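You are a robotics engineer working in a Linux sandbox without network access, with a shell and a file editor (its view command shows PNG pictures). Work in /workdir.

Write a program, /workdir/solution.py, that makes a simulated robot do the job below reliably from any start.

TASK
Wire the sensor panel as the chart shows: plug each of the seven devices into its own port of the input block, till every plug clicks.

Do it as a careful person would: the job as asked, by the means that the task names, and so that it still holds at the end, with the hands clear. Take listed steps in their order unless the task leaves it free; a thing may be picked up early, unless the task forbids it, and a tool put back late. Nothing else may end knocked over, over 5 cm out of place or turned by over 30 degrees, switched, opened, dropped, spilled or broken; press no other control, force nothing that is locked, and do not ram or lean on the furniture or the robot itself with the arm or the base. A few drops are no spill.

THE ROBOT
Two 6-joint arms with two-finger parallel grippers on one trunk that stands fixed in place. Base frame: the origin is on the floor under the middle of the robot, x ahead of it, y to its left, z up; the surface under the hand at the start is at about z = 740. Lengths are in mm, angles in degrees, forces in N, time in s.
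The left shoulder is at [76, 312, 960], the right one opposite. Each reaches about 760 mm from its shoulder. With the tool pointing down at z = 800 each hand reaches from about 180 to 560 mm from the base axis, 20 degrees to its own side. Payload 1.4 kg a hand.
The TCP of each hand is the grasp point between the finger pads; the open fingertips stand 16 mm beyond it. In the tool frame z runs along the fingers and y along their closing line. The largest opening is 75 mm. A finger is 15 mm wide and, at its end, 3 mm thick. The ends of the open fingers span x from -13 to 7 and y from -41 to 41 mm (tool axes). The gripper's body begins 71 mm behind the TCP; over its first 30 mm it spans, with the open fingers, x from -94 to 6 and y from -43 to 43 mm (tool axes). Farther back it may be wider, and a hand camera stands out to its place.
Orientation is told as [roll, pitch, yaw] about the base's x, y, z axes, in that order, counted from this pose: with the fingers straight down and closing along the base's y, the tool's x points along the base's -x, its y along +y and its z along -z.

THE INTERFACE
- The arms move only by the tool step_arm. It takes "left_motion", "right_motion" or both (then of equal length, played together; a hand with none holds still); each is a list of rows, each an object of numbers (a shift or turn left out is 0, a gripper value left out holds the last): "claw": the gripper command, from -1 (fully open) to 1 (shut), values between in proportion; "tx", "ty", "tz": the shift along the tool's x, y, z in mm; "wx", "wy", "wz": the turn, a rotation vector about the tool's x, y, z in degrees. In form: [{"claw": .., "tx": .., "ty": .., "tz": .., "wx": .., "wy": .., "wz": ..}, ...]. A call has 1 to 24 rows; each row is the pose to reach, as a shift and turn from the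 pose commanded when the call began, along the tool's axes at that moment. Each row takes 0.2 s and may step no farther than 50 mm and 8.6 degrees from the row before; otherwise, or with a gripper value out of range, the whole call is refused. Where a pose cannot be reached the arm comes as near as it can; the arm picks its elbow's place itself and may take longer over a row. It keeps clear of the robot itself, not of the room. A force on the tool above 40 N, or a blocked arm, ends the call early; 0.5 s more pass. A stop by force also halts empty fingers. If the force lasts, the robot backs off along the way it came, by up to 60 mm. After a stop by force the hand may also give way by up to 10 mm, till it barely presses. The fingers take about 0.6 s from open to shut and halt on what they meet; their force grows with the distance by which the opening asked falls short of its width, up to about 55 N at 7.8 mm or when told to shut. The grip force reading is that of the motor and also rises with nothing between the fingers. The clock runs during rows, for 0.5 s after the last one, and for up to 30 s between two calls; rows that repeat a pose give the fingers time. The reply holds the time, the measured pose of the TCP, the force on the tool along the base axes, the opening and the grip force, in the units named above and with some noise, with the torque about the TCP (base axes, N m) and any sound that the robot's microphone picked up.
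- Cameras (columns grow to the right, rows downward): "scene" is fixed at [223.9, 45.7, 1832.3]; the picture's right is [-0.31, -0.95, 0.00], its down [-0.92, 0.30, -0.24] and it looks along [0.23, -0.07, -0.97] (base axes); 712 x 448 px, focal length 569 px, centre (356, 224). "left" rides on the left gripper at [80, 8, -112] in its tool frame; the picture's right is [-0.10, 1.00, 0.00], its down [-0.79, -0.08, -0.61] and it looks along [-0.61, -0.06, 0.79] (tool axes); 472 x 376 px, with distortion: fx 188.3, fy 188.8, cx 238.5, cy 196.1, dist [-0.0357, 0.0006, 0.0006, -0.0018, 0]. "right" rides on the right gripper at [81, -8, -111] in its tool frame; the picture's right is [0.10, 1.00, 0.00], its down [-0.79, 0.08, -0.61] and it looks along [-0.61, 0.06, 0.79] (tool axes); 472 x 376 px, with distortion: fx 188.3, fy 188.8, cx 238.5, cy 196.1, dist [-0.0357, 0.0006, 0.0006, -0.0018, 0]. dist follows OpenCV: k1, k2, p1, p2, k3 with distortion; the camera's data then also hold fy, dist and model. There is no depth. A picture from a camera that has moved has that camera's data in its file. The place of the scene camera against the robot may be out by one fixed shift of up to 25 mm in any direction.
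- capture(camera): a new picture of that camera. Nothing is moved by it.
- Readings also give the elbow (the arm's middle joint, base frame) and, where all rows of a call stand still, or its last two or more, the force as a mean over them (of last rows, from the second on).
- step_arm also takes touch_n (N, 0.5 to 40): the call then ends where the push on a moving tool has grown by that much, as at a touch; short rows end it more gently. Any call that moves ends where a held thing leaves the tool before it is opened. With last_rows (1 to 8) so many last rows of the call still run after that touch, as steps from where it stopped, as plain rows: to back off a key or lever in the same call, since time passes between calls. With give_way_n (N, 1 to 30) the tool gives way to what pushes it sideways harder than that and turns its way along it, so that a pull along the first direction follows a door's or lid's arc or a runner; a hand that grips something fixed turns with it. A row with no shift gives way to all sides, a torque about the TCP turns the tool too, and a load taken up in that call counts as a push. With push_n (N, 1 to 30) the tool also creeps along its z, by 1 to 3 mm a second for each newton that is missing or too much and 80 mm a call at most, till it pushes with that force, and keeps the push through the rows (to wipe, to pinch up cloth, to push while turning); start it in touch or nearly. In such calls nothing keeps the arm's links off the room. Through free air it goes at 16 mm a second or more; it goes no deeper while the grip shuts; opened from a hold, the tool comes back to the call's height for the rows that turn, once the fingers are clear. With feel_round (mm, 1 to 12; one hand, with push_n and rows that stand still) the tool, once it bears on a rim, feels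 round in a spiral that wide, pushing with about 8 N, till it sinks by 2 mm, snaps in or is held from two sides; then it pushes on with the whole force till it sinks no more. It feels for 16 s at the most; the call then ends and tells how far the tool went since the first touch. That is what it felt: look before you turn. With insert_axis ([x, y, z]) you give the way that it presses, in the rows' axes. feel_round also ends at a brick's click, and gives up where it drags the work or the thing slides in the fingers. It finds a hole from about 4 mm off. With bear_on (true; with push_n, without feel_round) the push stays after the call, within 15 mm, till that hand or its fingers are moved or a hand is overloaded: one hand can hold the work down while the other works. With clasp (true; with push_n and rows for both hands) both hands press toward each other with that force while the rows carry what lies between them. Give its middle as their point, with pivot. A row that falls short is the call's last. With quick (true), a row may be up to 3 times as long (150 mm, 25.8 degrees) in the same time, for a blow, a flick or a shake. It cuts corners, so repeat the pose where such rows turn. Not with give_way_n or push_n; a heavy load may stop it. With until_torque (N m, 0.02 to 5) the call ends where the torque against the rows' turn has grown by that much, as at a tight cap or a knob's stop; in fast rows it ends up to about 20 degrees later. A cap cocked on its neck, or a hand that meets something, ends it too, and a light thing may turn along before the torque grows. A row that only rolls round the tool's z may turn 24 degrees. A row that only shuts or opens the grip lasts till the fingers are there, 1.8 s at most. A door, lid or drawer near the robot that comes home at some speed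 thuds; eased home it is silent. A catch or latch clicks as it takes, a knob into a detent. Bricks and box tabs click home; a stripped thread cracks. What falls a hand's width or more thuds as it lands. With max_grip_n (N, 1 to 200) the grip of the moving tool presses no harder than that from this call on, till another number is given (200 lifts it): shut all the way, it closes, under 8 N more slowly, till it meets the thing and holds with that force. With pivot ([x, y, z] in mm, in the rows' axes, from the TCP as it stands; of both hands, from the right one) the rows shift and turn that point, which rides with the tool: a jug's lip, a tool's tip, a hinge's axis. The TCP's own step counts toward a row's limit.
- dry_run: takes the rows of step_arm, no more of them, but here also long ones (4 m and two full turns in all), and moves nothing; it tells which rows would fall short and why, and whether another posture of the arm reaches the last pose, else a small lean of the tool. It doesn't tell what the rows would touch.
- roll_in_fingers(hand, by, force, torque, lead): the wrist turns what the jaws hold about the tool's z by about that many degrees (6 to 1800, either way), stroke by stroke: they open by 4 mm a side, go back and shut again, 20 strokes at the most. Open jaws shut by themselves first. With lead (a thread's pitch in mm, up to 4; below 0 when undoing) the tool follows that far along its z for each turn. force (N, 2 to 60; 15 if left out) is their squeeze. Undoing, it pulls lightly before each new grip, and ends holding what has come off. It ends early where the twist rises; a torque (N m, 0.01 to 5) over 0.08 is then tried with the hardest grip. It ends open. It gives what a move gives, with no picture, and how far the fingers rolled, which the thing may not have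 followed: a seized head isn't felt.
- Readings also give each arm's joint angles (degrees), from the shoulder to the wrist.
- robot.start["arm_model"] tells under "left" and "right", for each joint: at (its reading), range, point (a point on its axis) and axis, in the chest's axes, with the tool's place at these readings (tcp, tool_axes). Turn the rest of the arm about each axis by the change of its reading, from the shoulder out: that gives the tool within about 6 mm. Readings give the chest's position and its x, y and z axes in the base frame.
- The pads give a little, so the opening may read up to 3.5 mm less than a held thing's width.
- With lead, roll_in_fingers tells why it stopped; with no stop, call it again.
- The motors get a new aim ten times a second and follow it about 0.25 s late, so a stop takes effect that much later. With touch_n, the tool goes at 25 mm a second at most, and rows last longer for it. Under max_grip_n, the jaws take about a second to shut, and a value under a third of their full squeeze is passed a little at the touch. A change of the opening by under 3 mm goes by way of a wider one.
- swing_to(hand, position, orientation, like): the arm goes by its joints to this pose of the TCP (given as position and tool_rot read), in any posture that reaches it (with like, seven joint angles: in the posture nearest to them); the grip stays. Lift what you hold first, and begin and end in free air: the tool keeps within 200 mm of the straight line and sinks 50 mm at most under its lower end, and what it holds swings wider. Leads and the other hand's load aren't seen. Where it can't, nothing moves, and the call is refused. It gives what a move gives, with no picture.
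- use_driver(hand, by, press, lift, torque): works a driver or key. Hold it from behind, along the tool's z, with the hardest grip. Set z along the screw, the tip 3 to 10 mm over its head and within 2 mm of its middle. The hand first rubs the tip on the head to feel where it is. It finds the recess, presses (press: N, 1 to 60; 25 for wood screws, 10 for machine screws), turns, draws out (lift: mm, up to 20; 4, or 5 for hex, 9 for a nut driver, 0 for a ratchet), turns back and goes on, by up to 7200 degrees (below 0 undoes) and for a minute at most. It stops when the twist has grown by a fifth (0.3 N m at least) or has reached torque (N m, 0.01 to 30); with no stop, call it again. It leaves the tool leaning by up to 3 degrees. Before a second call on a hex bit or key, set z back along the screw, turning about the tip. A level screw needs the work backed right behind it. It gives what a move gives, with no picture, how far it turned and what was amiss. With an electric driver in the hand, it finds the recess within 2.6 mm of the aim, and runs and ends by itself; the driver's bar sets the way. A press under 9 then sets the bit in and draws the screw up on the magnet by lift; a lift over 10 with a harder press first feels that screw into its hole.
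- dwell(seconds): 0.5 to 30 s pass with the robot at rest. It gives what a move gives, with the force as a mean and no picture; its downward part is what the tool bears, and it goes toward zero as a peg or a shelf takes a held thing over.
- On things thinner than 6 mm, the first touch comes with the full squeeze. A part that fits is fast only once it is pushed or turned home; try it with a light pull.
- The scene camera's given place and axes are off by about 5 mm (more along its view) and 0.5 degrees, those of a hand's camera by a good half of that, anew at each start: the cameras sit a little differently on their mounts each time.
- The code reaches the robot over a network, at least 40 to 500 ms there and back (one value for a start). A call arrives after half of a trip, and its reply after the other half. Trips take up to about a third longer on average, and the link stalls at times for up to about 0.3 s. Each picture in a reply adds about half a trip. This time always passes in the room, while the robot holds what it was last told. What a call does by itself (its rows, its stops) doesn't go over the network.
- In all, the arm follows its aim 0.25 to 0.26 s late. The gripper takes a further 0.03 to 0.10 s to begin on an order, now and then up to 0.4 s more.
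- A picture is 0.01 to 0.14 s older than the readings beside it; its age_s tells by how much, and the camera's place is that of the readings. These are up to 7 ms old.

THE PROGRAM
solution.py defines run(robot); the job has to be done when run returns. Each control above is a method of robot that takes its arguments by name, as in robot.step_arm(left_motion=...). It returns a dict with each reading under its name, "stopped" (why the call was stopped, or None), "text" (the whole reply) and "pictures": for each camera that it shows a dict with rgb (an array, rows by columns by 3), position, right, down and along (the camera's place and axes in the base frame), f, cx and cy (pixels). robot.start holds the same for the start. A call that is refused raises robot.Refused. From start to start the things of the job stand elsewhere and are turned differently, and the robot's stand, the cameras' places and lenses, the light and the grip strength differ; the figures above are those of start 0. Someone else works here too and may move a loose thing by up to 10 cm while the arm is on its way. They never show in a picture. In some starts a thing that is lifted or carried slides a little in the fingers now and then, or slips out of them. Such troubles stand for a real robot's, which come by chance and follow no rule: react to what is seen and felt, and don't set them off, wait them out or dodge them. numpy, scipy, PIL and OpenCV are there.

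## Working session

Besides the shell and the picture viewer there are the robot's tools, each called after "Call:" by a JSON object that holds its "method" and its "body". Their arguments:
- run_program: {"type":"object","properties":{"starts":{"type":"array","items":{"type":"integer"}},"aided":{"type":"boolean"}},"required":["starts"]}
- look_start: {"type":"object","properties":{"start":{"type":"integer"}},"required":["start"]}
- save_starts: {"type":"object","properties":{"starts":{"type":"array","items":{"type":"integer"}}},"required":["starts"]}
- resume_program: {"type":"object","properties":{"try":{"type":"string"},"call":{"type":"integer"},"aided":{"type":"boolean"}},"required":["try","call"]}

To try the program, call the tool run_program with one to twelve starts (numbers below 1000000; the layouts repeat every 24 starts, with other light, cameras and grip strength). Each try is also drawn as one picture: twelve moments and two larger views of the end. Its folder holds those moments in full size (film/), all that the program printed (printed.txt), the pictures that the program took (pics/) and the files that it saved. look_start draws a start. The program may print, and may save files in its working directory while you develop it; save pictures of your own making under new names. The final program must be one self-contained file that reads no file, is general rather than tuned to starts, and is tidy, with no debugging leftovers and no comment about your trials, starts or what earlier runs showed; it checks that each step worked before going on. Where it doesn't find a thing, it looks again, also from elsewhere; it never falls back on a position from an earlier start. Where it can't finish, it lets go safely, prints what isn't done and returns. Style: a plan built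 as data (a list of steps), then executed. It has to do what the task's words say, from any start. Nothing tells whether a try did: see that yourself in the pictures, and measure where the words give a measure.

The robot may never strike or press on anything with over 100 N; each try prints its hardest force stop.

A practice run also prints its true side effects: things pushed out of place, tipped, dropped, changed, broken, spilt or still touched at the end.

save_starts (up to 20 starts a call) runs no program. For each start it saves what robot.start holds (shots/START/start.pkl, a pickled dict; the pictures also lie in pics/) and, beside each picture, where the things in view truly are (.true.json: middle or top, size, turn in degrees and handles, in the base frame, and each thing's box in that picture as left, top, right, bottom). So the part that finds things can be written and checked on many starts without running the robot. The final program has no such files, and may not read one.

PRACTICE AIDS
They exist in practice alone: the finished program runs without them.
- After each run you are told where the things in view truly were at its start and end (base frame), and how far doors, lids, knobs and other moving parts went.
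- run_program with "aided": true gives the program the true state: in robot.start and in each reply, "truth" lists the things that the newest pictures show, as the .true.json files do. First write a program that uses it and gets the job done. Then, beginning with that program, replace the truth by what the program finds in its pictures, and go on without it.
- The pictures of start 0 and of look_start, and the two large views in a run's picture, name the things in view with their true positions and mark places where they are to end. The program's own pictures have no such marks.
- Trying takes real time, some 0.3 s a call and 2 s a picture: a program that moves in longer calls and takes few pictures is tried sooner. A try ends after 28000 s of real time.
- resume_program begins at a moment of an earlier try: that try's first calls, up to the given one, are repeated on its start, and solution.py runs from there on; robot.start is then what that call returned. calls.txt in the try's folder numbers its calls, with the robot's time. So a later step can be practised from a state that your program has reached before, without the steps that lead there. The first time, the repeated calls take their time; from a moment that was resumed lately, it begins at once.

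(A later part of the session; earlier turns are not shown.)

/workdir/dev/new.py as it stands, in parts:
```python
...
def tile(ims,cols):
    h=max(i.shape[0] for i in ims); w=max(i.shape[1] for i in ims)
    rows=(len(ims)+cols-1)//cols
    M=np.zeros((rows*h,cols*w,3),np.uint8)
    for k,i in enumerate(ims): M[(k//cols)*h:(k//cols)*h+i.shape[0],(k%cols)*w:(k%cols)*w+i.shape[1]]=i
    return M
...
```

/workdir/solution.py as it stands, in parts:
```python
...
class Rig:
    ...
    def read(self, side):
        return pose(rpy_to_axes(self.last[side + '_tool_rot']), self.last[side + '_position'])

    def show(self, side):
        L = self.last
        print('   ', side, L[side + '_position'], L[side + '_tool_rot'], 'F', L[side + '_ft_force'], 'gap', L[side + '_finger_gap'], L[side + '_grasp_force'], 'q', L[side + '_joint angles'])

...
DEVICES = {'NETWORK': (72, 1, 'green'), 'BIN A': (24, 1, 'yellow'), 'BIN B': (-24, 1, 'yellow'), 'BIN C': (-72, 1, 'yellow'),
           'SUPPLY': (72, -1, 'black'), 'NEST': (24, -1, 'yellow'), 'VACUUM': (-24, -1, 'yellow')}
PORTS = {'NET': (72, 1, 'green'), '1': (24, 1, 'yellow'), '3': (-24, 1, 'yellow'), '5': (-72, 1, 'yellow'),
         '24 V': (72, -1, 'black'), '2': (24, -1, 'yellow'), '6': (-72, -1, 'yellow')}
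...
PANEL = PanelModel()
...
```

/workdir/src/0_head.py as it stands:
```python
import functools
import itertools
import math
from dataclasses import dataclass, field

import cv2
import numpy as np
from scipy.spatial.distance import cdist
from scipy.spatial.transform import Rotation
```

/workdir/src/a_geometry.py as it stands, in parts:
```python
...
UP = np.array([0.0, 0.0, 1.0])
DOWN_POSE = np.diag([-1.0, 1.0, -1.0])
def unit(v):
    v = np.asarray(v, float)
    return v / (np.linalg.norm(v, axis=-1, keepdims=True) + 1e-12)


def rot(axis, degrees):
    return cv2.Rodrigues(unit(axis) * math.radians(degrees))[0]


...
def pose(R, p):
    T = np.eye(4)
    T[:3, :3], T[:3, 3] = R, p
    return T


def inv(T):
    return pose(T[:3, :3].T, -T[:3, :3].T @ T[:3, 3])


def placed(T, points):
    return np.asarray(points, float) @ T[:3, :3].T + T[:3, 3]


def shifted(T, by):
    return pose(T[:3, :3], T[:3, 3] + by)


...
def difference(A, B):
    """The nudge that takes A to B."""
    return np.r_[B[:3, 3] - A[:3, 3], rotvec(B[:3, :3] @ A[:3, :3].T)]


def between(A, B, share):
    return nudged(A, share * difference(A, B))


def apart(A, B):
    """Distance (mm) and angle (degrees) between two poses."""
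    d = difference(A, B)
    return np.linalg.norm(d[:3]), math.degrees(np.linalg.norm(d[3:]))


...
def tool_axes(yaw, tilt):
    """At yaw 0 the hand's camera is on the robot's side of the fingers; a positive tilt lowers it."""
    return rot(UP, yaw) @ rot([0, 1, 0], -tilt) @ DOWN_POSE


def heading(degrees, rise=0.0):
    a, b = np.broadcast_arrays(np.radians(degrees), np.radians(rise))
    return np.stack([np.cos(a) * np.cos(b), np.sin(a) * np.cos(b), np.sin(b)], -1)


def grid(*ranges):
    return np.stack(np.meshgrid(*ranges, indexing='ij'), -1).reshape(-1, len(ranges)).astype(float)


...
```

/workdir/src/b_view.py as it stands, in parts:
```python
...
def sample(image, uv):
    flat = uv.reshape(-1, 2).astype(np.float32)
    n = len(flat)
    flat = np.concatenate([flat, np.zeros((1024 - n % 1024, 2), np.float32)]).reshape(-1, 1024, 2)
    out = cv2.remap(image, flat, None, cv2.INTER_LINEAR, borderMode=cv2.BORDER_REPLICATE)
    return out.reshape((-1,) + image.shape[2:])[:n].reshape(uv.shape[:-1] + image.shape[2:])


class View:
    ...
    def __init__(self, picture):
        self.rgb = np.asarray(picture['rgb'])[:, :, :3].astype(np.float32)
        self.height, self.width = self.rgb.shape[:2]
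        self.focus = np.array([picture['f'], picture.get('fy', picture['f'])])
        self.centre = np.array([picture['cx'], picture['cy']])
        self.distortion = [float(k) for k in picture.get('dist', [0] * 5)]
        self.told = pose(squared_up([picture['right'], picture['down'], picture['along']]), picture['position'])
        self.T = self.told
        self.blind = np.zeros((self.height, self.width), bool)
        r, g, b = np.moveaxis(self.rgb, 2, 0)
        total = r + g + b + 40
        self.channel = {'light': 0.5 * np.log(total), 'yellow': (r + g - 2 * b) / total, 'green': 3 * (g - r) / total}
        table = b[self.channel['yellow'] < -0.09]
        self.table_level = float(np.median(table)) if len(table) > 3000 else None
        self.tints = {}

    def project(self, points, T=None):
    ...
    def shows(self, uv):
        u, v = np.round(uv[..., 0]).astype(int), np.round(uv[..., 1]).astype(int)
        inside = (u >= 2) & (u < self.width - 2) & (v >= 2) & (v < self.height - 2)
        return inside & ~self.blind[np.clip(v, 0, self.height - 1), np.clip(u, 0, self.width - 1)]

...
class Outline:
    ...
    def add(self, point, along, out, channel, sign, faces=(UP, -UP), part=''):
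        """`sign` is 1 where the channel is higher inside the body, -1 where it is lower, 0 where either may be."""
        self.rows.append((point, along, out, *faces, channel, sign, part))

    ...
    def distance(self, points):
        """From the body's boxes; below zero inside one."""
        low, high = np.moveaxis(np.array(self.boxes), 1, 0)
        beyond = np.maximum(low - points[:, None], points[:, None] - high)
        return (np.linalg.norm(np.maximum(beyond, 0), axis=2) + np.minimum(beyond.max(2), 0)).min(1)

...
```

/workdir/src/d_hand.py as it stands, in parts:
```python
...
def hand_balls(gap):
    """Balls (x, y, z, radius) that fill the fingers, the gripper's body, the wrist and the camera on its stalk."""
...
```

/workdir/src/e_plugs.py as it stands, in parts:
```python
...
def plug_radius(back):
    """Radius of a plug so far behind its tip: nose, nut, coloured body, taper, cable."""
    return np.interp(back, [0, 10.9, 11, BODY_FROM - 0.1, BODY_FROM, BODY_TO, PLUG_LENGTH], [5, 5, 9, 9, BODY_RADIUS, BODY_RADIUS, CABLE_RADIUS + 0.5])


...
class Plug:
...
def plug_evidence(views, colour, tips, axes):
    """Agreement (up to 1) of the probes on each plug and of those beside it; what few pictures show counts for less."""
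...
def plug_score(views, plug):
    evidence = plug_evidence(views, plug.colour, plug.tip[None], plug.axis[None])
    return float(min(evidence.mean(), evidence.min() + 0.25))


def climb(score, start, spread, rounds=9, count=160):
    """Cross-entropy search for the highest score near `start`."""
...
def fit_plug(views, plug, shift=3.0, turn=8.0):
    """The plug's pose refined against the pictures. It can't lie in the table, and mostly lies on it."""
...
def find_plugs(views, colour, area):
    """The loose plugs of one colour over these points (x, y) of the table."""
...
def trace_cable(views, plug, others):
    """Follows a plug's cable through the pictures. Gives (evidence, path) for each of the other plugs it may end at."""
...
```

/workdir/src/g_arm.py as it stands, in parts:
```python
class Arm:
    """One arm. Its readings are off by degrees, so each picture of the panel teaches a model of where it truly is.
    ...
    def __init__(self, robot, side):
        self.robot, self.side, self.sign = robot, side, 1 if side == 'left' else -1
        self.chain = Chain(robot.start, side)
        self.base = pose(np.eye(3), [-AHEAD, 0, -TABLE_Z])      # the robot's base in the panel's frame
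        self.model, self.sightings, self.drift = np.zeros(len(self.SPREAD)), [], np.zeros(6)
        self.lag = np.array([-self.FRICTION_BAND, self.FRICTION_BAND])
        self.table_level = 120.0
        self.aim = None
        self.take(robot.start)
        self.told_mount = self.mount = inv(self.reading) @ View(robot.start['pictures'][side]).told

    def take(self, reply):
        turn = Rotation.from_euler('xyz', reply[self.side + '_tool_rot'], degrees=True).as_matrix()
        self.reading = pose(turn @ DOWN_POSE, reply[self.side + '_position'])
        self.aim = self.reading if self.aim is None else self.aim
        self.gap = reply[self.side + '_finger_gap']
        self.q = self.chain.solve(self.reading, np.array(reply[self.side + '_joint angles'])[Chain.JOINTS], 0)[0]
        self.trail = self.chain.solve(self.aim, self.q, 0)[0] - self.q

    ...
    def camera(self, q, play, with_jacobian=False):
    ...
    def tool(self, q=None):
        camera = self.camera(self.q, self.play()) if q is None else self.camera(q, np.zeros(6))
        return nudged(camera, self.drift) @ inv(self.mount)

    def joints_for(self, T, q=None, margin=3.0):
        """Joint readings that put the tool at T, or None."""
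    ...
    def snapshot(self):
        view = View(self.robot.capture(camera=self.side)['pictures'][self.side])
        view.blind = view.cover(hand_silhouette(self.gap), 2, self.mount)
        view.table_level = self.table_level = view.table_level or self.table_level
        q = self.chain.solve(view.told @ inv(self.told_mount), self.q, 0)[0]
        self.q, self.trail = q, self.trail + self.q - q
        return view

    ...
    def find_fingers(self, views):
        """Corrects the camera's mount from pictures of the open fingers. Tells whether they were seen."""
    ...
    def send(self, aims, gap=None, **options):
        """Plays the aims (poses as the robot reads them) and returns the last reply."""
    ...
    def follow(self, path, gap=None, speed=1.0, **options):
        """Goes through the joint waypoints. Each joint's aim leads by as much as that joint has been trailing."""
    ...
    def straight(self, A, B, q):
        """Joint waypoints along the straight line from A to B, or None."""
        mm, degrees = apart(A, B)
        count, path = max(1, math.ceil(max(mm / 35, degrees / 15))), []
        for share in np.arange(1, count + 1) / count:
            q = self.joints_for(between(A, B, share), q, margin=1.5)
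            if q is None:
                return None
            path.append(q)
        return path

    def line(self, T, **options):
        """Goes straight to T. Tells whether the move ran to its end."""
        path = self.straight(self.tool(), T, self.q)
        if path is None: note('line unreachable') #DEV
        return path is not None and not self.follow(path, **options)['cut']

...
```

```bash
cd /workdir; cat > src/h_bench.py <<'E'


# ---------------------------------------------------------------- what stands in the way

SEATED_DEPTH, TETHER = 11.0, 240.0


def colour_of(socket):
    return {**DEVICES, **PORTS}[socket][2]


def standing(socket):
    return Plug(colour_of(socket), SOCKETS[socket] - SEATED_DEPTH * UP, -UP)


def arch(a, b):
    """The likely course of a cable from plug a to plug b."""
    s = np.linspace(0, 1, 40)[:, None]
    ends = a.at(PLUG_LENGTH), b.at(PLUG_LENGTH)
    curves = [(1 - s) ** 3 * ends[0] + 3 * (1 - s) ** 2 * s * (ends[0] - pull * a.axis) + 3 * (1 - s) * s ** 2 * (ends[1] - pull * b.axis)
              + s ** 3 * ends[1] for pull in range(20, 200, 15)]
    return min(curves, key=lambda curve: abs(np.linalg.norm(np.diff(curve, axis=0), axis=1).sum() - CABLE_LENGTH))


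class Bench:
    """The table as last seen: the panel, the plugs and cables, and tall things such as the chart."""

    CELL = 4.0
    XS, YS = np.arange(-320, 400, CELL), np.arange(-600, 601, CELL)
    CELLS = grid(XS, YS, [0]).reshape(len(XS), len(YS), 3)
    ON_PANEL = (np.abs(CELLS[..., :2]) < np.add(PLATE, 12)).all(2)

    def __init__(self):
        self.plugged = []
        self.arches = {}
        self.loose, self.cables = {1: [], -1: []}, {1: [], -1: []}
        self.seen_bare = np.zeros(self.ON_PANEL.shape, bool)
        self.note_table([])
        self.arrange()

    def note_table(self, views):
        """Whatever is beyond the panel and has never shown the table's blue counts as a tall thing."""
        for view in views:
            uv = view.project(self.CELLS)
            self.seen_bare |= (sample(view.channel['yellow'], uv) < view.table_tone / 2) & view.shows(uv)
        bare = cv2.morphologyEx(self.seen_bare.astype(np.uint8), cv2.MORPH_OPEN, np.ones((2, 2)), borderValue=0)
        self.top = cv2.morphologyEx(bare | self.ON_PANEL, cv2.MORPH_CLOSE, np.ones((9, 9))) > 0
        tall = (~self.top & (self.CELLS[..., 0] > PLATE[0] + 45)).astype(np.uint8)
        self.from_tall = self.CELL * (cv2.distanceTransform(1 - tall, cv2.DIST_L2, 5) - cv2.distanceTransform(tall, cv2.DIST_L2, 5))
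        self.from_edge = self.CELL * cv2.distanceTransform((self.top & ~self.ON_PANEL).astype(np.uint8), cv2.DIST_L2, 5)

    def lookup(self, plan, points):
        return sample(plan, (points[..., 1::-1] - [self.YS[0], self.XS[0]]) / self.CELL)

    def arrange(self, but=None):
        """Gathers the obstacles, leaving out one plug and the cable right behind it."""
        def tree(parts):
            return cKDTree(np.vstack([[0, 0, -500], *parts]))
        backs = np.arange(6, 50, 5.0)
        cables = np.vstack([[0, 0, -500], *self.cables[1], *self.cables[-1], *self.arches.values()])
        if but is not None:
            cables = cables[cdist(cables, but.at(np.arange(40, 95, 5))).min(1) > 8]
        self.fixed = tree([standing(socket).at(backs) for socket in self.plugged if but is None or np.linalg.norm(standing(socket).tip - but.tip) > 1]
                          + [centre - 7 * UP for centre in [*SOCKETS.values(), CAP]])
        self.movable = tree([plug.at(backs) for plug in self.loose[1] + self.loose[-1] if plug is not but])
        self.bendable = tree([cables])

    def room(self, poses, balls):
        """For each pose of these balls: their distance from fixed things, from loose plugs and from cables."""
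        points = np.concatenate([placed(T, balls[:, :3]) for T in poses])
        radius, fingertip = np.tile(balls[:, 3], len(poses)), np.tile((balls[:, 2] > 0) & (balls[:, 3] == 0), len(poses))
        from_tall = self.lookup(self.from_tall, points)
        ground = np.minimum(points[:, 2], PANEL.distance(points)) + 6 * fingertip      # the fingertips may graze
        fixed = np.min([ground, np.maximum(from_tall, (points[:, 2] - 70 + 2 * from_tall) / 2.2) - 6,
                        self.fixed.query(points, distance_upper_bound=90)[0] - 8.5 + 3 * fingertip], 0)
        distances = [fixed, self.movable.query(points, distance_upper_bound=90)[0] - 8, self.bendable.query(points, distance_upper_bound=90)[0] - CABLE_RADIUS]
        return np.minimum(np.stack(distances, 1) - radius[:, None], 99).reshape(len(poses), len(balls), 3).min(1)

    def crowding(self, poses, balls, margins):
        """For each pose a cost that grows as the balls come nearer than the margins; about 10 at a touch."""
        short = np.maximum(1 - self.room(poses, balls) / margins, 0)
        return (np.minimum(short, [99, 2, 1.5]) ** 2) @ [16.0, 5.0, 1.5]
E
cat > src/i_planning.py <<'E'


# ---------------------------------------------------------------- choosing grips and ways

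OPEN_GAP, HOLD_GAP, RELEASE_GAP, GRIP_BACK = 32.0, 14.0, 28.0, 33.0
ABOVE_PLUG, ABOVE_SOCKET = 45.0, 22.0


@dataclass
class Grip:
    tool: np.ndarray        # the tool's pose
    held: Plug              # the plug in the tool's frame once the fingers have shut
    cost: float = 0.0


def moved(plug, T):
    return Plug(plug.colour, placed(T, plug.tip), T[:3, :3] @ plug.axis, plug.score)


def laden_balls(held):
    backs = np.arange(5, PLUG_LENGTH, 8)
    return np.vstack([hand_balls(HOLD_GAP), np.c_[held.at(backs), plug_radius(backs) - 3]])


def grip_on(plug, lean, roll, skew):
    """`lean` lies between fingers and plug, with the camera on the nose's side; `roll` is about the plug, `skew` across it."""
    closing = rot(plug.axis, roll) @ unit(np.cross(plug.axis, UP))
    over = np.cross(closing, plug.axis)
    c, s = math.cos(math.radians(lean)), math.sin(math.radians(lean))
    R = rot(over, skew) @ np.stack([s * plug.axis + c * over, closing, c * plug.axis - s * over], 1)
    centre = plug.at(GRIP_BACK)
    lowest = (centre + (hand_balls(OPEN_GAP)[:, :3] - PAD) @ R.T)[hand_balls(OPEN_GAP)[:, 2] > 12, 2].min()
    raised = np.clip(1 - lowest, 0, 2.5) * over
    axis = np.array([s, 0, c])
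    return Grip(pose(R, centre + raised - R @ PAD), Plug(plug.colour, PAD - raised @ R + GRIP_BACK * axis, axis))


def best_grip(arm, bench, plug, for_socket=True, limit=25.0):
    """The cheapest grip that the arm reaches, or None. One for a socket leaves the hand clear of the panel there."""
    rise = math.degrees(math.asin(plug.axis[2]))
    if for_socket:
        ideal = float(np.clip(59 + 0.6 * rise, 48, 62))
        ways = grid([ideal, min(ideal + 4, 63), ideal - 4], [0, -8, 8, -16, 16], [0, -10, 10, -20, 20, -28, 28])
        costs = ((ways[:, 0] - ideal) / 6) ** 2 + (ways[:, 1] / 10) ** 2 + (ways[:, 2] / 14) ** 2
    else:
        ways = grid(np.arange(60, 136, 15) + rise, [0, -15, 15, -30, 30], [0, -15, 15, -30, 30])
        costs = ((ways[:, 0] - rise - 85) / 30) ** 2 + (ways[:, 1] / 15) ** 2 + (ways[:, 2] / 14) ** 2
    grips = [grip_on(plug, *way) for way in ways]
    bench.arrange(but=plug)
    poses = [grip.tool for grip in grips]
    costs = costs + np.max([bench.crowding([shifted(T, height * UP) for T in poses], hand_balls(gap), [6, 4, 4])
                            for height, gap in ((0, OPEN_GAP), (0, HOLD_GAP + 4), (20, OPEN_GAP))], 0)
    for index in np.argsort(costs):
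        grip, grip.cost = grips[index], costs[index]
        if grip.cost > limit:
            break
        q = arm.joints_for(grip.tool, arm.rest)
        if q is not None and arm.joints_for(shifted(grip.tool, ABOVE_PLUG * UP), q) is not None:
            grip.way = ways[index] #DEV
            return grip
    return None


def upright(held, yaw, tip, give=0.0):
    """The tool's pose that points the held plug down at `tip`; `give` lowers the camera's side by so many degrees."""
    R = tool_axes(yaw, 60)
    R = rot(R[:, 1], -give) @ Rotation.align_vectors([-UP], [R @ held.axis])[0].as_matrix() @ R
    return pose(R, tip - R @ held.tip)


def backed_off(T, yaw):
    return shifted(T, 15 * UP - 35 * heading(yaw))


def best_yaws(arm, bench, held, socket):
    """The directions from which the hand can push the held plug into the socket, cheapest first."""
    seat, choices = standing(socket).tip, []
    for yaw in np.arange(-110, 111, 5.0):
        hover, pushed = upright(held, yaw, SOCKETS[socket] + ABOVE_SOCKET * UP), upright(held, yaw, seat, give=4)
        q = arm.joints_for(pushed, arm.rest, margin=5.0)
        if q is not None and arm.joints_for(hover, q) is not None:
            leaving = [upright(held, yaw, seat), backed_off(upright(held, yaw, seat), yaw)]
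            cost = bench.crowding([hover, pushed], hand_balls(HOLD_GAP), [9, 9, 14]).sum()
            cost += bench.crowding(leaving, hand_balls(RELEASE_GAP), [6, 6, 8]).max()
            choices.append((cost + ((yaw + 15 * arm.sign) / 60) ** 2, yaw))
    note('yaws', [(int(y), round(c, 1)) for c, y in sorted(choices)[:6]]) #DEV
    return [yaw for _, yaw in sorted(choices)]


def route(arm, bench, goal, balls, strain=None):
    """Joint waypoints to the goal: straight, or by way of a place over each end. `strain` prices the pull on a cable."""
    def leg(A, B):
        poses = glide(A, B, 22, 10)
        cost = bench.crowding(poses, balls, [14, 12, 16]) + (0 if strain is None else np.array([strain(T) for T in poses]))
        return apart(A, B)[0] / 60 + cost.sum()

    def ways_out(T):
        back = unit(np.cross(UP, T[:3, 1]))
        places = [shifted(T, height * UP + aside) for height in (0, 40, 85, 130, 175) if T[2, 3] + height < 290
                  for aside in (np.zeros(3), 60 * back, [-70, 0, 0], [-140, 0, 0])]
        return [(leg(T, place), place) for place in places if arm.joints_for(place, arm.rest) is not None] or [(0, T)]

    def walk(stops):
        path = [arm.q]
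        for A, B in zip(stops, stops[1:]):
            part = arm.straight(A, B, path[-1])
            if part is None:
                return None
            path += part
        return path[1:]

    start = arm.tool()
    best_cost, best = leg(start, goal), walk([start, goal])
    if best and best_cost < apart(start, goal)[0] / 60 + 1.5:
        return best
    best_cost = best_cost if best else math.inf
    pairs = [(a + b, apart(A, B)[0] / 60, A, B) for (a, A), (b, B) in itertools.product(ways_out(start), ways_out(goal))]
    for ends, length, A, B in sorted(pairs, key=lambda pair: pair[0] + pair[1])[:150]:
        if ends + length > best_cost:
            break
        cost = ends + leg(A, B)
        path = walk([start, A, B, goal]) if cost < best_cost - 0.3 else None
        if path:
            best_cost, best = cost, path
    note('route cost', round(best_cost, 1), 'length', round(apart(start, goal)[0] / 60, 1)) #DEV
    return best
E
python3 - <<'E'
import re
def sub(f,a,b,n=1):
    s=open(f).read(); assert s.count(a)>=1,(f,a); open(f,'w').write(s.replace(a,b))
sub('src/0_head.py','from scipy.spatial.distance import cdist','from scipy.spatial import cKDTree\nfrom scipy.spatial.distance import cdist')
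sub('src/a_geometry.py','def heading(','''def glide(A, B, most_mm, most_degrees):
    """Poses from just after A to B. Roll, tilt and yaw change evenly, so the wrist never turns round the back."""
    mm = apart(A, B)[0]
    a, b = Rotation.from_matrix([A[:3, :3] @ DOWN_POSE, B[:3, :3] @ DOWN_POSE]).as_euler('xyz', degrees=True)
    count = max(1, math.ceil(max(mm / most_mm, np.linalg.norm(b - a) / most_degrees)))
    shares = np.arange(1, count + 1)[:, None] / count
    turns = Rotation.from_euler('xyz', a + shares * (b - a), degrees=True).as_matrix() @ DOWN_POSE
    return [pose(R, p) for R, p in zip(turns, A[:3, 3] + shares * (B[:3, 3] - A[:3, 3]))]


def heading(''')
sub('src/b_view.py','''        table = b[self.channel['yellow'] < -0.09]
        self.table_level = float(np.median(table)) if len(table) > 3000 else None
''','''        table = self.channel['yellow'] < -0.09
        self.table_level = float(np.median(b[table])) if table.sum() > 3000 else None
        self.table_tone = float(np.percentile(self.channel['yellow'][table], 30)) if table.sum() > 3000 else -0.2
''')
sub('src/g_arm.py','''        mm, degrees = apart(A, B)
        count, path = max(1, math.ceil(max(mm / 35, degrees / 15))), []
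        for share in np.arange(1, count + 1) / count:
            q = self.joints_for(between(A, B, share), q, margin=1.5)
''','''        path = []
        for T in glide(A, B, 40, 15):
            q = self.joints_for(T, q, margin=1.5)
''')
sub('src/g_arm.py','''        self.take(robot.start)
''','''        self.take(robot.start)
        self.rest = np.array([0.0, 20, 115, 60, 90, 0])
''')
E
cat > src/j_actions.py <<'E'


# ---------------------------------------------------------------- the job

class Setback(Exception):
    """An attempt has failed; the step starts again from what the pictures show."""


# Places to look from, for the left hand (the right one mirrors them): yaw, tilt, position.
REST = (0, 0, (-200, 440, 230))
FIRST_VIEWS = [(45, -5, (-40, 140, 200)), (90, -20, (10, 130, 170)), (0, 10, (-40, 80, 150)), (-40, 40, (-40, 170, 130)),
               (20, 0, (-80, 100, 220)), (60, -10, (0, 60, 210))]
SURVEY = [(-10, 25, (-110, 260, 185)), (70, -20, (-120, 260, 185)), (95, -20, (50, 260, 185)), (-60, 15, (10, 290, 185))]
ARCH_VIEWS = [(-15, 35, (-140, 140, 205))]


def station(arm, yaw, tilt, position):
    return pose(tool_axes(arm.sign * yaw, tilt), np.multiply(position, [1, arm.sign, 1]))


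class Job:

    def __init__(self, robot):
        self.arms = {side: Arm(robot, side) for side in ('left', 'right')}
        self.bench = Bench()
        self.views = []

    # ---- getting about

    def look(self, arm):
        return arm.look(self.bench.plugged)

    def go(self, arm, goal, gap=None, held=None, strain=None):
        """Takes the hand round the obstacles to the goal. Tells whether it got there."""
        balls = laden_balls(held) if held else hand_balls(max(gap or 0, 2 * round(arm.gap / 2)))
        path = route(arm, self.bench, goal, balls, strain)
        return path is not None and not arm.follow(path, gap)['cut']

    def settle(self, arm, goal, mm=1.0, degrees=1.5, tries=3):
        """Creeps up to the goal. Gives the distance that is left."""
        for _ in range(tries):
            off, turn = apart(arm.tool(), goal)
            if off < mm and turn < degrees:
                break
            arm.line(goal, speed=0.3)
            note('settle', difference(goal, arm.tool()) * [1, 1, 1, 57.3, 57.3, 57.3]) #DEV
        return apart(arm.tool(), goal)[0]

    def rest(self, side):
        arm = self.arms[side]
        goal = station(arm, *REST)
        if apart(arm.tool(), goal)[0] > 80:
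            self.bench.arrange()
            if not self.go(arm, goal):
                arm.follow([arm.joints_for(goal, arm.rest)])
        return apart(arm.tool(), goal)[0] < 100

    def find_panel(self, side):
        """Learns where the panel is for this arm, and where the fingers are for its camera."""
        arm, views = self.arms[side], []
        for place in FIRST_VIEWS:
            q = arm.joints_for(station(arm, *place), arm.rest)
            if q is None:
                continue
            arm.follow([q], MAX_GAP)
            if not arm.sightings:
                view = arm.snapshot()
                T, share, _ = find_panel(view, TABLE_Z)
                note('first lock', share, inv(T @ inv(view.told))[:3, 3]) #DEV
                if share < 0.6:
                    continue
                panel = view.told @ inv(T)
                turn = math.degrees(math.atan2(panel[1, 0], panel[0, 0]))
                arm.base = inv(pose(rot(UP, turn), [*panel[:2, 3], TABLE_Z]))
            views.append(self.look(arm))
            if len(arm.sightings) >= 4:
                break
        self.bench.note_table([view for view in views if view.locked])
        return len(arm.sightings) >= 2 and arm.find_fingers(views)

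    def survey(self, arm, colours, places):
        """Looks over this arm's side of the table. Gives the loose plugs, and for each the evidence of where its cable ends."""
        bench = self.bench
        bench.arrange()
        if apart(arm.tool(), station(arm, *places[-1]))[0] < apart(arm.tool(), station(arm, *places[0]))[0]:
            places = places[::-1]
        self.views = []
        for place in places:
            if self.go(arm, station(arm, *place), 0.0):
                self.views.append(self.look(arm))
        bench.note_table(self.views)
        area = Bench.CELLS[bench.top & (arm.sign * Bench.CELLS[..., 1] > -40)][:, :2]
        bench.loose[arm.sign], bench.cables[arm.sign], links = [], [], {}
        for colour in colours:
            plugs = find_plugs(self.views, colour, area)
            sockets = [socket for socket in bench.plugged if colour_of(socket) == colour and not any(socket in pair for pair in bench.arches)]
            ends = plugs + [standing(socket) for socket in sockets]
            names = list(range(len(bench.loose[arm.sign]), len(bench.loose[arm.sign]) + len(plugs))) + sockets
            for name, plug in zip(names, ends):
                endings, loose_end = trace_cable(self.views, plug, ends)
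                links.update({(name, names[number]): evidence for number, (evidence, _) in endings.items()})
                bench.cables[arm.sign].append(max(endings.values(), key=lambda ending: ending[0], default=loose_end)[1])
            bench.loose[arm.sign] += plugs
        note('survey', [(i, p.colour[0], round(p.score, 2), p.at(30).round(), round(math.degrees(math.atan2(p.axis[1], p.axis[0]))), round(math.degrees(math.asin(p.axis[2])))) for i, p in enumerate(bench.loose[arm.sign])], {k: round(float(v), 2) for k, v in links.items()}) #DEV
        keep_scene(self, arm) #DEV
        return bench.loose[arm.sign], links

    # ---- handling a plug

    def pick(self, arm, plug, grip, for_socket=True):
        """Takes the plug and lifts it. Gives its pose in the tool's frame."""
        bench = self.bench
        bench.arrange()
        if not self.go(arm, shifted(grip.tool, ABOVE_PLUG * UP), OPEN_GAP):
            raise Setback('the way to the plug is blocked')
        close = []
        for height in (14, 0):
            close.append(self.look(arm))
            seen = fit_plug(self.views + close * 2, plug, 2.5, 6)
            note('close', seen.at(30) - plug.at(30), seen.axis, round(seen.score, 2), round(plug_score(close[-1:], seen), 2)) #DEV
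            if plug_score(close[-1:], seen) < 0.3:
                raise Setback('the plug is not where it was')
            plug.tip, plug.axis = seen.tip, seen.axis
            if abs(plug.axis[2]) < 0.13 and plug.at(30)[2] < REST_HEIGHT + 2.5:
                plug.axis = unit(plug.axis * [1, 1, 0])
                plug.tip = np.array([*seen.tip[:2], REST_HEIGHT])
            grip = best_grip(arm, bench, plug, for_socket, 40) or grip
            note('grip', grip.way, round(grip.cost, 1)) #DEV
            arm.line(shifted(grip.tool, height * UP), speed=0.4)
        if self.settle(arm, grip.tool, 1.5, 2.5, 2) > 5:
            raise Setback('the fingers do not get down beside the plug')
        self.look(arm) #DEV
        lying = moved(plug, inv(arm.tool()))
        axis = unit(lying.axis * [1, 0, 1])
        held = Plug(plug.colour, lying.at(GRIP_BACK) * [1, 0, 1] + GRIP_BACK * axis, axis)
        arm.grip(0)
        bench.loose[arm.sign] = [other for other in bench.loose[arm.sign] if other is not plug]
        arm.line(shifted(arm.tool(), 30 * UP), speed=0.5)
        return self.check_hold(arm, held)

    def check_hold(self, arm, held):
        """Looks how far the plug has slid along its axis; fails if it is not in the fingers."""
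        view = self.look(arm)
        T = view.T @ inv(arm.mount)

        def poses(trials):
            axes = unit(held.axis + np.radians(trials[:, 2:]) * [0, 1, 0])
            return held.at(GRIP_BACK) + (GRIP_BACK + trials[:, :1]) * axes + trials[:, 1:2] * [0, 1, 0], axes

        def score(trials):
            tips, axes = poses(trials)
            return plug_evidence([view], held.colour, placed(T, tips), axes @ T[:3, :3].T).mean(1) - (trials / [60, 15, 100]) ** 2 @ np.ones(3)

        best = climb(score, np.zeros(3), [5, 0.7, 3])[None]
        seen = Plug(held.colour, *(value[0] for value in poses(best)), score(best)[0])
        note('hold gap', arm.gap, 'slide', best[0], 'score', round(seen.score, 2), 'tip', seen.tip, 'axis', seen.axis) #DEV
        if not 10 < arm.gap < 18.5:
            raise Setback('the plug is not in the fingers')
        return seen if seen.score > 0.3 else held

    def insert(self, arm, held, socket, strain):
        """Carries the held plug to the socket and pushes it home."""
        bench, mouth = self.bench, SOCKETS[socket]
        for yaw in best_yaws(arm, bench, held, socket)[:3]:
            if self.go(arm, upright(held, yaw, mouth + ABOVE_SOCKET * UP, -2), held=held, strain=strain):
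                break
        else:
            raise Setback('the way to the socket is blocked')
        for ahead in (0, 4, -4, 0, 8, -8):
            held = self.check_hold(arm, held)
            goal = upright(held, yaw, mouth + 3 * UP + ahead * heading(yaw), -2)
            arm.line(shifted(goal, 5 * UP), speed=0.3)
            self.look(arm)
            self.settle(arm, goal)
            note('before push', socket, 'yaw', yaw, 'ahead', ahead, 'tip', placed(arm.tool(), held.tip) - mouth) #DEV
            reply = arm.send([arm.aim] * 3, push_n=20, feel_round=4, insert_axis=(-arm.tool()[2, :3]).tolist())
            self.look(arm)
            note('after push tip', placed(arm.tool(), held.tip) - mouth, 'axis', arm.tool()[:3, :3] @ held.axis) #DEV
            if 'snap' in reply['text']:
                break
            arm.line(shifted(goal, 12 * UP), speed=0.3)
        else:
            raise Setback('the plug does not click')
        bench.plugged.append(socket)
        arm.grip(RELEASE_GAP)
        arm.line(backed_off(arm.tool(), yaw), speed=0.5)

    def let_go(self, arm):
        """Puts down whatever the fingers hold, and lifts the hand."""
        if 3 < arm.gap < 22:
            T = arm.tool()
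            arm.line(pose(T[:3, :3], [T[0, 3], T[1, 3], max(T[2, 3], 90)]), speed=0.5)
            self.go(arm, pose(tool_axes(0, -20), [-40, arm.sign * 260, 30]))
        arm.grip(OPEN_GAP)
        arm.line(shifted(arm.tool(), 30 * UP), speed=0.5)

    def plug_in(self, socket, mate):
        """Plugs a lead into the socket: the one that hangs from the socket `mate` if that is plugged, else a free one."""
        side = 'left' if SOCKETS[socket][1] > 0 else 'right'
        arm, bench, colour = self.arms[side], self.bench, colour_of(socket)
        tethered = mate in bench.plugged
        self.rest('left' if side == 'right' else 'right')
        for attempt in range(4):
            try:
                plugs, links = self.survey(arm, [colour], SURVEY + ARCH_VIEWS * tethered)
                choices = []
                for number, plug in enumerate(plugs):
                    tie = max(links.get((number, mate), -1), links.get((mate, number), -1))
                    if tethered and colour == 'yellow' and tie < 0.2:
                        continue
                    grip = best_grip(arm, bench, plug)
                    note('choice', number, tie, grip and (grip.way, round(grip.cost, 1))) #DEV
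                    if grip:
                        choices.append((grip.cost - 100 * tie * tethered - 5 * plug.score, plug, grip))
                if not choices:
                    raise Setback('no plug can be taken')
                _, plug, grip = min(choices, key=lambda choice: choice[0])
                held = self.pick(arm, plug, grip)
                anchor = standing(mate).at(PLUG_LENGTH)

                def strain(T):
                    return tethered * (max(np.linalg.norm(placed(T, held.at(PLUG_LENGTH)) - anchor) - TETHER + 30, 0) / 10) ** 2
                bench.cables[arm.sign] = []
                bench.arrange()
                self.insert(arm, held, socket, strain)
                if tethered:
                    bench.arches[mate, socket] = arch(standing(mate), standing(socket))
                return True
            except Setback as setback:
                note('SETBACK', socket, setback) #DEV
                self.let_go(arm)
        return False


def make_plan():
    plan = [(step, side) for step in (Job.rest,) for side in ('left', 'right')]
    plan += [(step, side) for side in ('left', 'right') for step in (Job.find_panel, Job.rest)]
    for device, port in WIRING:
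        plan += [(Job.plug_in, device, port), (Job.plug_in, port, device)]
    return plan + [(Job.rest, side) for side in ('left', 'right')]


def run(robot):
    job = Job(robot)
    for step, *arguments in make_plan():
        note('=== STEP', step.__name__, arguments) #DEV
        if not step(job, *arguments):
            print('Not done:', step.__name__, *arguments)
            if step is Job.find_panel:
                return
E
cat > dev/devtools.py <<'E'


import pickle as _pickle, time as _time, traceback as _traceback
np.set_printoptions(precision=1, suppress=True, linewidth=250, legacy='1.25')
_DEV = {'calls': 0, 't': 0, 'trace': None}


def note(*a):
    if _DEV['trace'] is None:
        _DEV['trace'] = open('trace.txt', 'w')
    text = ' '.join(np.array2string(x, precision=2 if np.abs(x).max() <= 1 else 1) if isinstance(x, np.ndarray) else str(x) for x in a).replace('array', '')
    print(f"#{_DEV['calls']} t{_DEV['t']:.0f} c{_time.process_time():.0f}", text, file=_DEV['trace'], flush=True)


def _dump(item):
    with open('views.pkl', 'ab') as f:
        _pickle.dump(item, f)


def keep(arm, view):
    view.call = _DEV['calls']
    _dump(('view', dict(call=view.call, side=arm.side, rgb=view.rgb.astype(np.uint8), T=view.T, focus=view.focus, centre=view.centre, dist=view.distortion,
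                        gap=arm.gap, mount=arm.mount, locked=view.locked, level=view.table_level, base=arm.base, told=view.told, q=arm.q)))


def keep_scene(job, arm):
    b = job.bench
    _dump(('scene', dict(call=_DEV['calls'], side=arm.side, views=[v.call for v in job.views], plugs=[(p.colour, p.tip, p.axis, p.score) for p in b.loose[arm.sign]],
                         cables=list(b.cables[arm.sign]), plugged=list(b.plugged), arches=dict(b.arches), top=b.top, bare=b.seen_bare,
                         arm={k: v for k, v in vars(arm).items() if k not in ('robot', 'chain')}, chain=vars(arm.chain))))


class _Spy:
    def __init__(self, robot):
        self._robot, self.start, self.Refused = robot, robot.start, robot.Refused

    def __getattr__(self, name):
        def call(**kw):
            r = getattr(self._robot, name)(**kw)
            _DEV['calls'] += 1
            _DEV['t'] = r.get('t', _DEV['t'])
            if name != 'capture':
                side = 'left' if 'left_motion' in kw or kw.get('hand') == 'left' else 'right'
                extra = [l for l in r['text'].split('\n') if not l.startswith(('left_', 'right_', 'chest', 't:', 'left joints', 'right joints'))]
                options = {k: v for k, v in kw.items() if 'motion' not in k and k != 'insert_axis'}
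                if extra or options:
                    note('  call', name, side, 'F', r[side + '_ft_force'], 'gap', r[side + '_finger_gap'], options or '', [e[:150] for e in extra])
            return r
        return call


_run = run


def run(robot):
    try:
        _run(_Spy(robot))
    except Exception:
        note(_traceback.format_exc())
        raise
E
cat > build.py <<'E'
import glob,sys,re
src=''.join(open(f).read() for f in sorted(glob.glob('/workdir/src/*.py')))
if 'final' in sys.argv:
    src=''.join(l for l in src.splitlines(True) if not l.rstrip().endswith('#DEV'))
else:
    src+=open('/workdir/dev/devtools.py').read()
    for a in sys.argv[1:]:
        src+='\n'+(open(a).read() if a.endswith('.py') else a)+'\n'
compile(src,'solution.py','exec')
open('/workdir/solution.py','w').write(src)
print(len(src.splitlines()),'lines')
E
python3 build.py "WIRING=WIRING[:3]"
```

```text
1329 lines
```

Call:
{"method": "run_program", "body": {"starts": [16,5]}}

```text
start 16: the program ran to its end; ended at 1418 s after 545 calls; force stops 6, the hardest at 79 N; side effects: none; picture: runs/010_start16/film.png
truly, at the start (base frame, mm): green lead middle [617.0, 403.0, 743.0]; green plug middle [629.0, 307.0, 748.0], turned -3.0 degrees; green plug middle [587.0, 311.0, 748.0], turned -3.0 degrees; yellow lead middle [492.0, 379.0, 743.0]; yellow plug middle [524.0, 288.0, 748.0], turned 9.0 degrees; yellow plug middle [483.0, 283.0, 748.0], turned 9.0 degrees; yellow lead middle [397.0, 358.0, 743.0]; yellow plug middle [429.0, 267.0, 748.0], turned 9.0 degrees; yellow plug middle [388.0, 262.0, 748.0], turned 9.0 degrees; yellow lead middle [295.0, 350.0, 743.0]; yellow plug middle [327.0, 259.0, 748.0], turned 9.0 degrees; yellow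 plug middle [285.0, 254.0, 748.0], turned 9.0 degrees; black lead middle [582.0, -289.0, 743.0]; black plug middle [595.0, -193.0, 748.0], turned 7.0 degrees; black plug middle [553.0, -197.0, 748.0], turned 7.0 degrees; yellow lead middle [491.0, -307.0, 743.0]
truly, at the end (base frame, mm): green lead middle [637.0, 280.0, 743.0]; green plug middle [597.0, 187.0, 748.0], turned -29.0 degrees; green plug middle [547.0, 238.0, 748.0], turned -54.0 degrees; yellow lead middle [482.0, 359.0, 743.0]; yellow plug middle [536.0, 271.0, 748.0], turned 16.0 degrees; yellow plug middle [439.0, 262.0, 748.0], turned -7.0 degrees; yellow lead middle [359.0, 371.0, 743.0]; yellow plug middle [414.0, 304.0, 749.0], turned 37.0 degrees; yellow plug middle [396.0, 276.0, 748.0], turned 29.0 degrees; yellow lead middle [454.0, 339.0, 746.0]; yellow plug middle [455.0, 247.0, 748.0], turned 2.0 degrees; yellow plug middle [418.0, 249.0, 748.0], turned -12.0 degrees; black lead middle [546.0, -160.0, 765.0]; black plug middle [642.0, -226.0, 749.0], turned 31.0 degrees; black plug middle [422.0, -211.0, 748.0], turned -75.0 degrees; yellow lead middle [500.0, -315.0, 743.0]
Not done: plug_in NETWORK NET
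Not done: plug_in NET NETWORK
Not done: plug_in SUPPLY 24 V
Not done: plug_in 24 V SUPPLY
Not done: plug_in BIN B 1
Not done: plug_in 1 BIN B

start 5: the program ran to its end; ended at 1284 s after 477 calls; force stops 10, the hardest at 55 N; side effects: none; picture: runs/010_start5/film.png
truly, at the start (base frame, mm): green lead middle [621.0, 361.0, 743.0]; green plug middle [631.0, 265.0, 748.0], turned -4.0 degrees; green plug middle [590.0, 269.0, 748.0], turned -4.0 degrees; yellow lead middle [476.0, 293.0, 743.0]; yellow plug middle [514.0, 204.0, 748.0], turned 13.0 degrees; yellow plug middle [473.0, 197.0, 748.0], turned 13.0 degrees; yellow lead middle [407.0, 327.0, 743.0]; yellow plug middle [428.0, 233.0, 748.0], turned 2.0 degrees; yellow plug middle [386.0, 233.0, 748.0], turned 2.0 degrees; yellow lead middle [345.0, 191.0, 743.0]; yellow plug middle [352.0, 95.0, 748.0], turned -6.0 degrees; yellow plug middle [310.0, 101.0, 748.0], turned -6.0 degrees; black lead middle [543.0, -357.0, 744.0]; black plug middle [610.0, -290.0, 748.0], turned -31.0 degrees; black plug middle [576.0, -265.0, 748.0], turned -29.0 degrees; yellow lead middle [490.0, -357.0, 745.0]
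truly, at the end (base frame, mm): green lead middle [620.0, 210.0, 745.0]; green plug middle [655.0, 123.0, 748.0], turned 15.0 degrees; green plug middle [632.0, 132.0, 749.0], turned -26.0 degrees; yellow lead middle [471.0, 291.0, 743.0]; yellow plug middle [504.0, 202.0, 748.0], turned 11.0 degrees; yellow plug middle [484.0, 197.0, 748.0], turned 20.0 degrees; yellow lead middle [394.0, 311.0, 743.0]; yellow plug middle [426.0, 233.0, 748.0], turned 2.0 degrees; yellow plug middle [389.0, 205.0, 748.0], turned 7.0 degrees; yellow lead middle [416.0, 158.0, 792.0]; yellow plug middle [353.0, 77.0, 748.0], turned -21.0 degrees; yellow plug middle [451.0, 112.0, 792.0], turned -165.0 degrees; black lead middle [541.0, -192.0, 765.0]; black plug middle [441.0, -257.0, 749.0], turned 125.0 degrees; black plug middle [516.0, -226.0, 749.0], turned 89.0 degrees; yellow lead middle [575.0, -236.0, 745.0]
Not done: plug_in NETWORK NET
Not done: plug_in NET NETWORK
Not done: plug_in SUPPLY 24 V
Not done: plug_in 24 V SUPPLY
Not done: plug_in 1 BIN B
```

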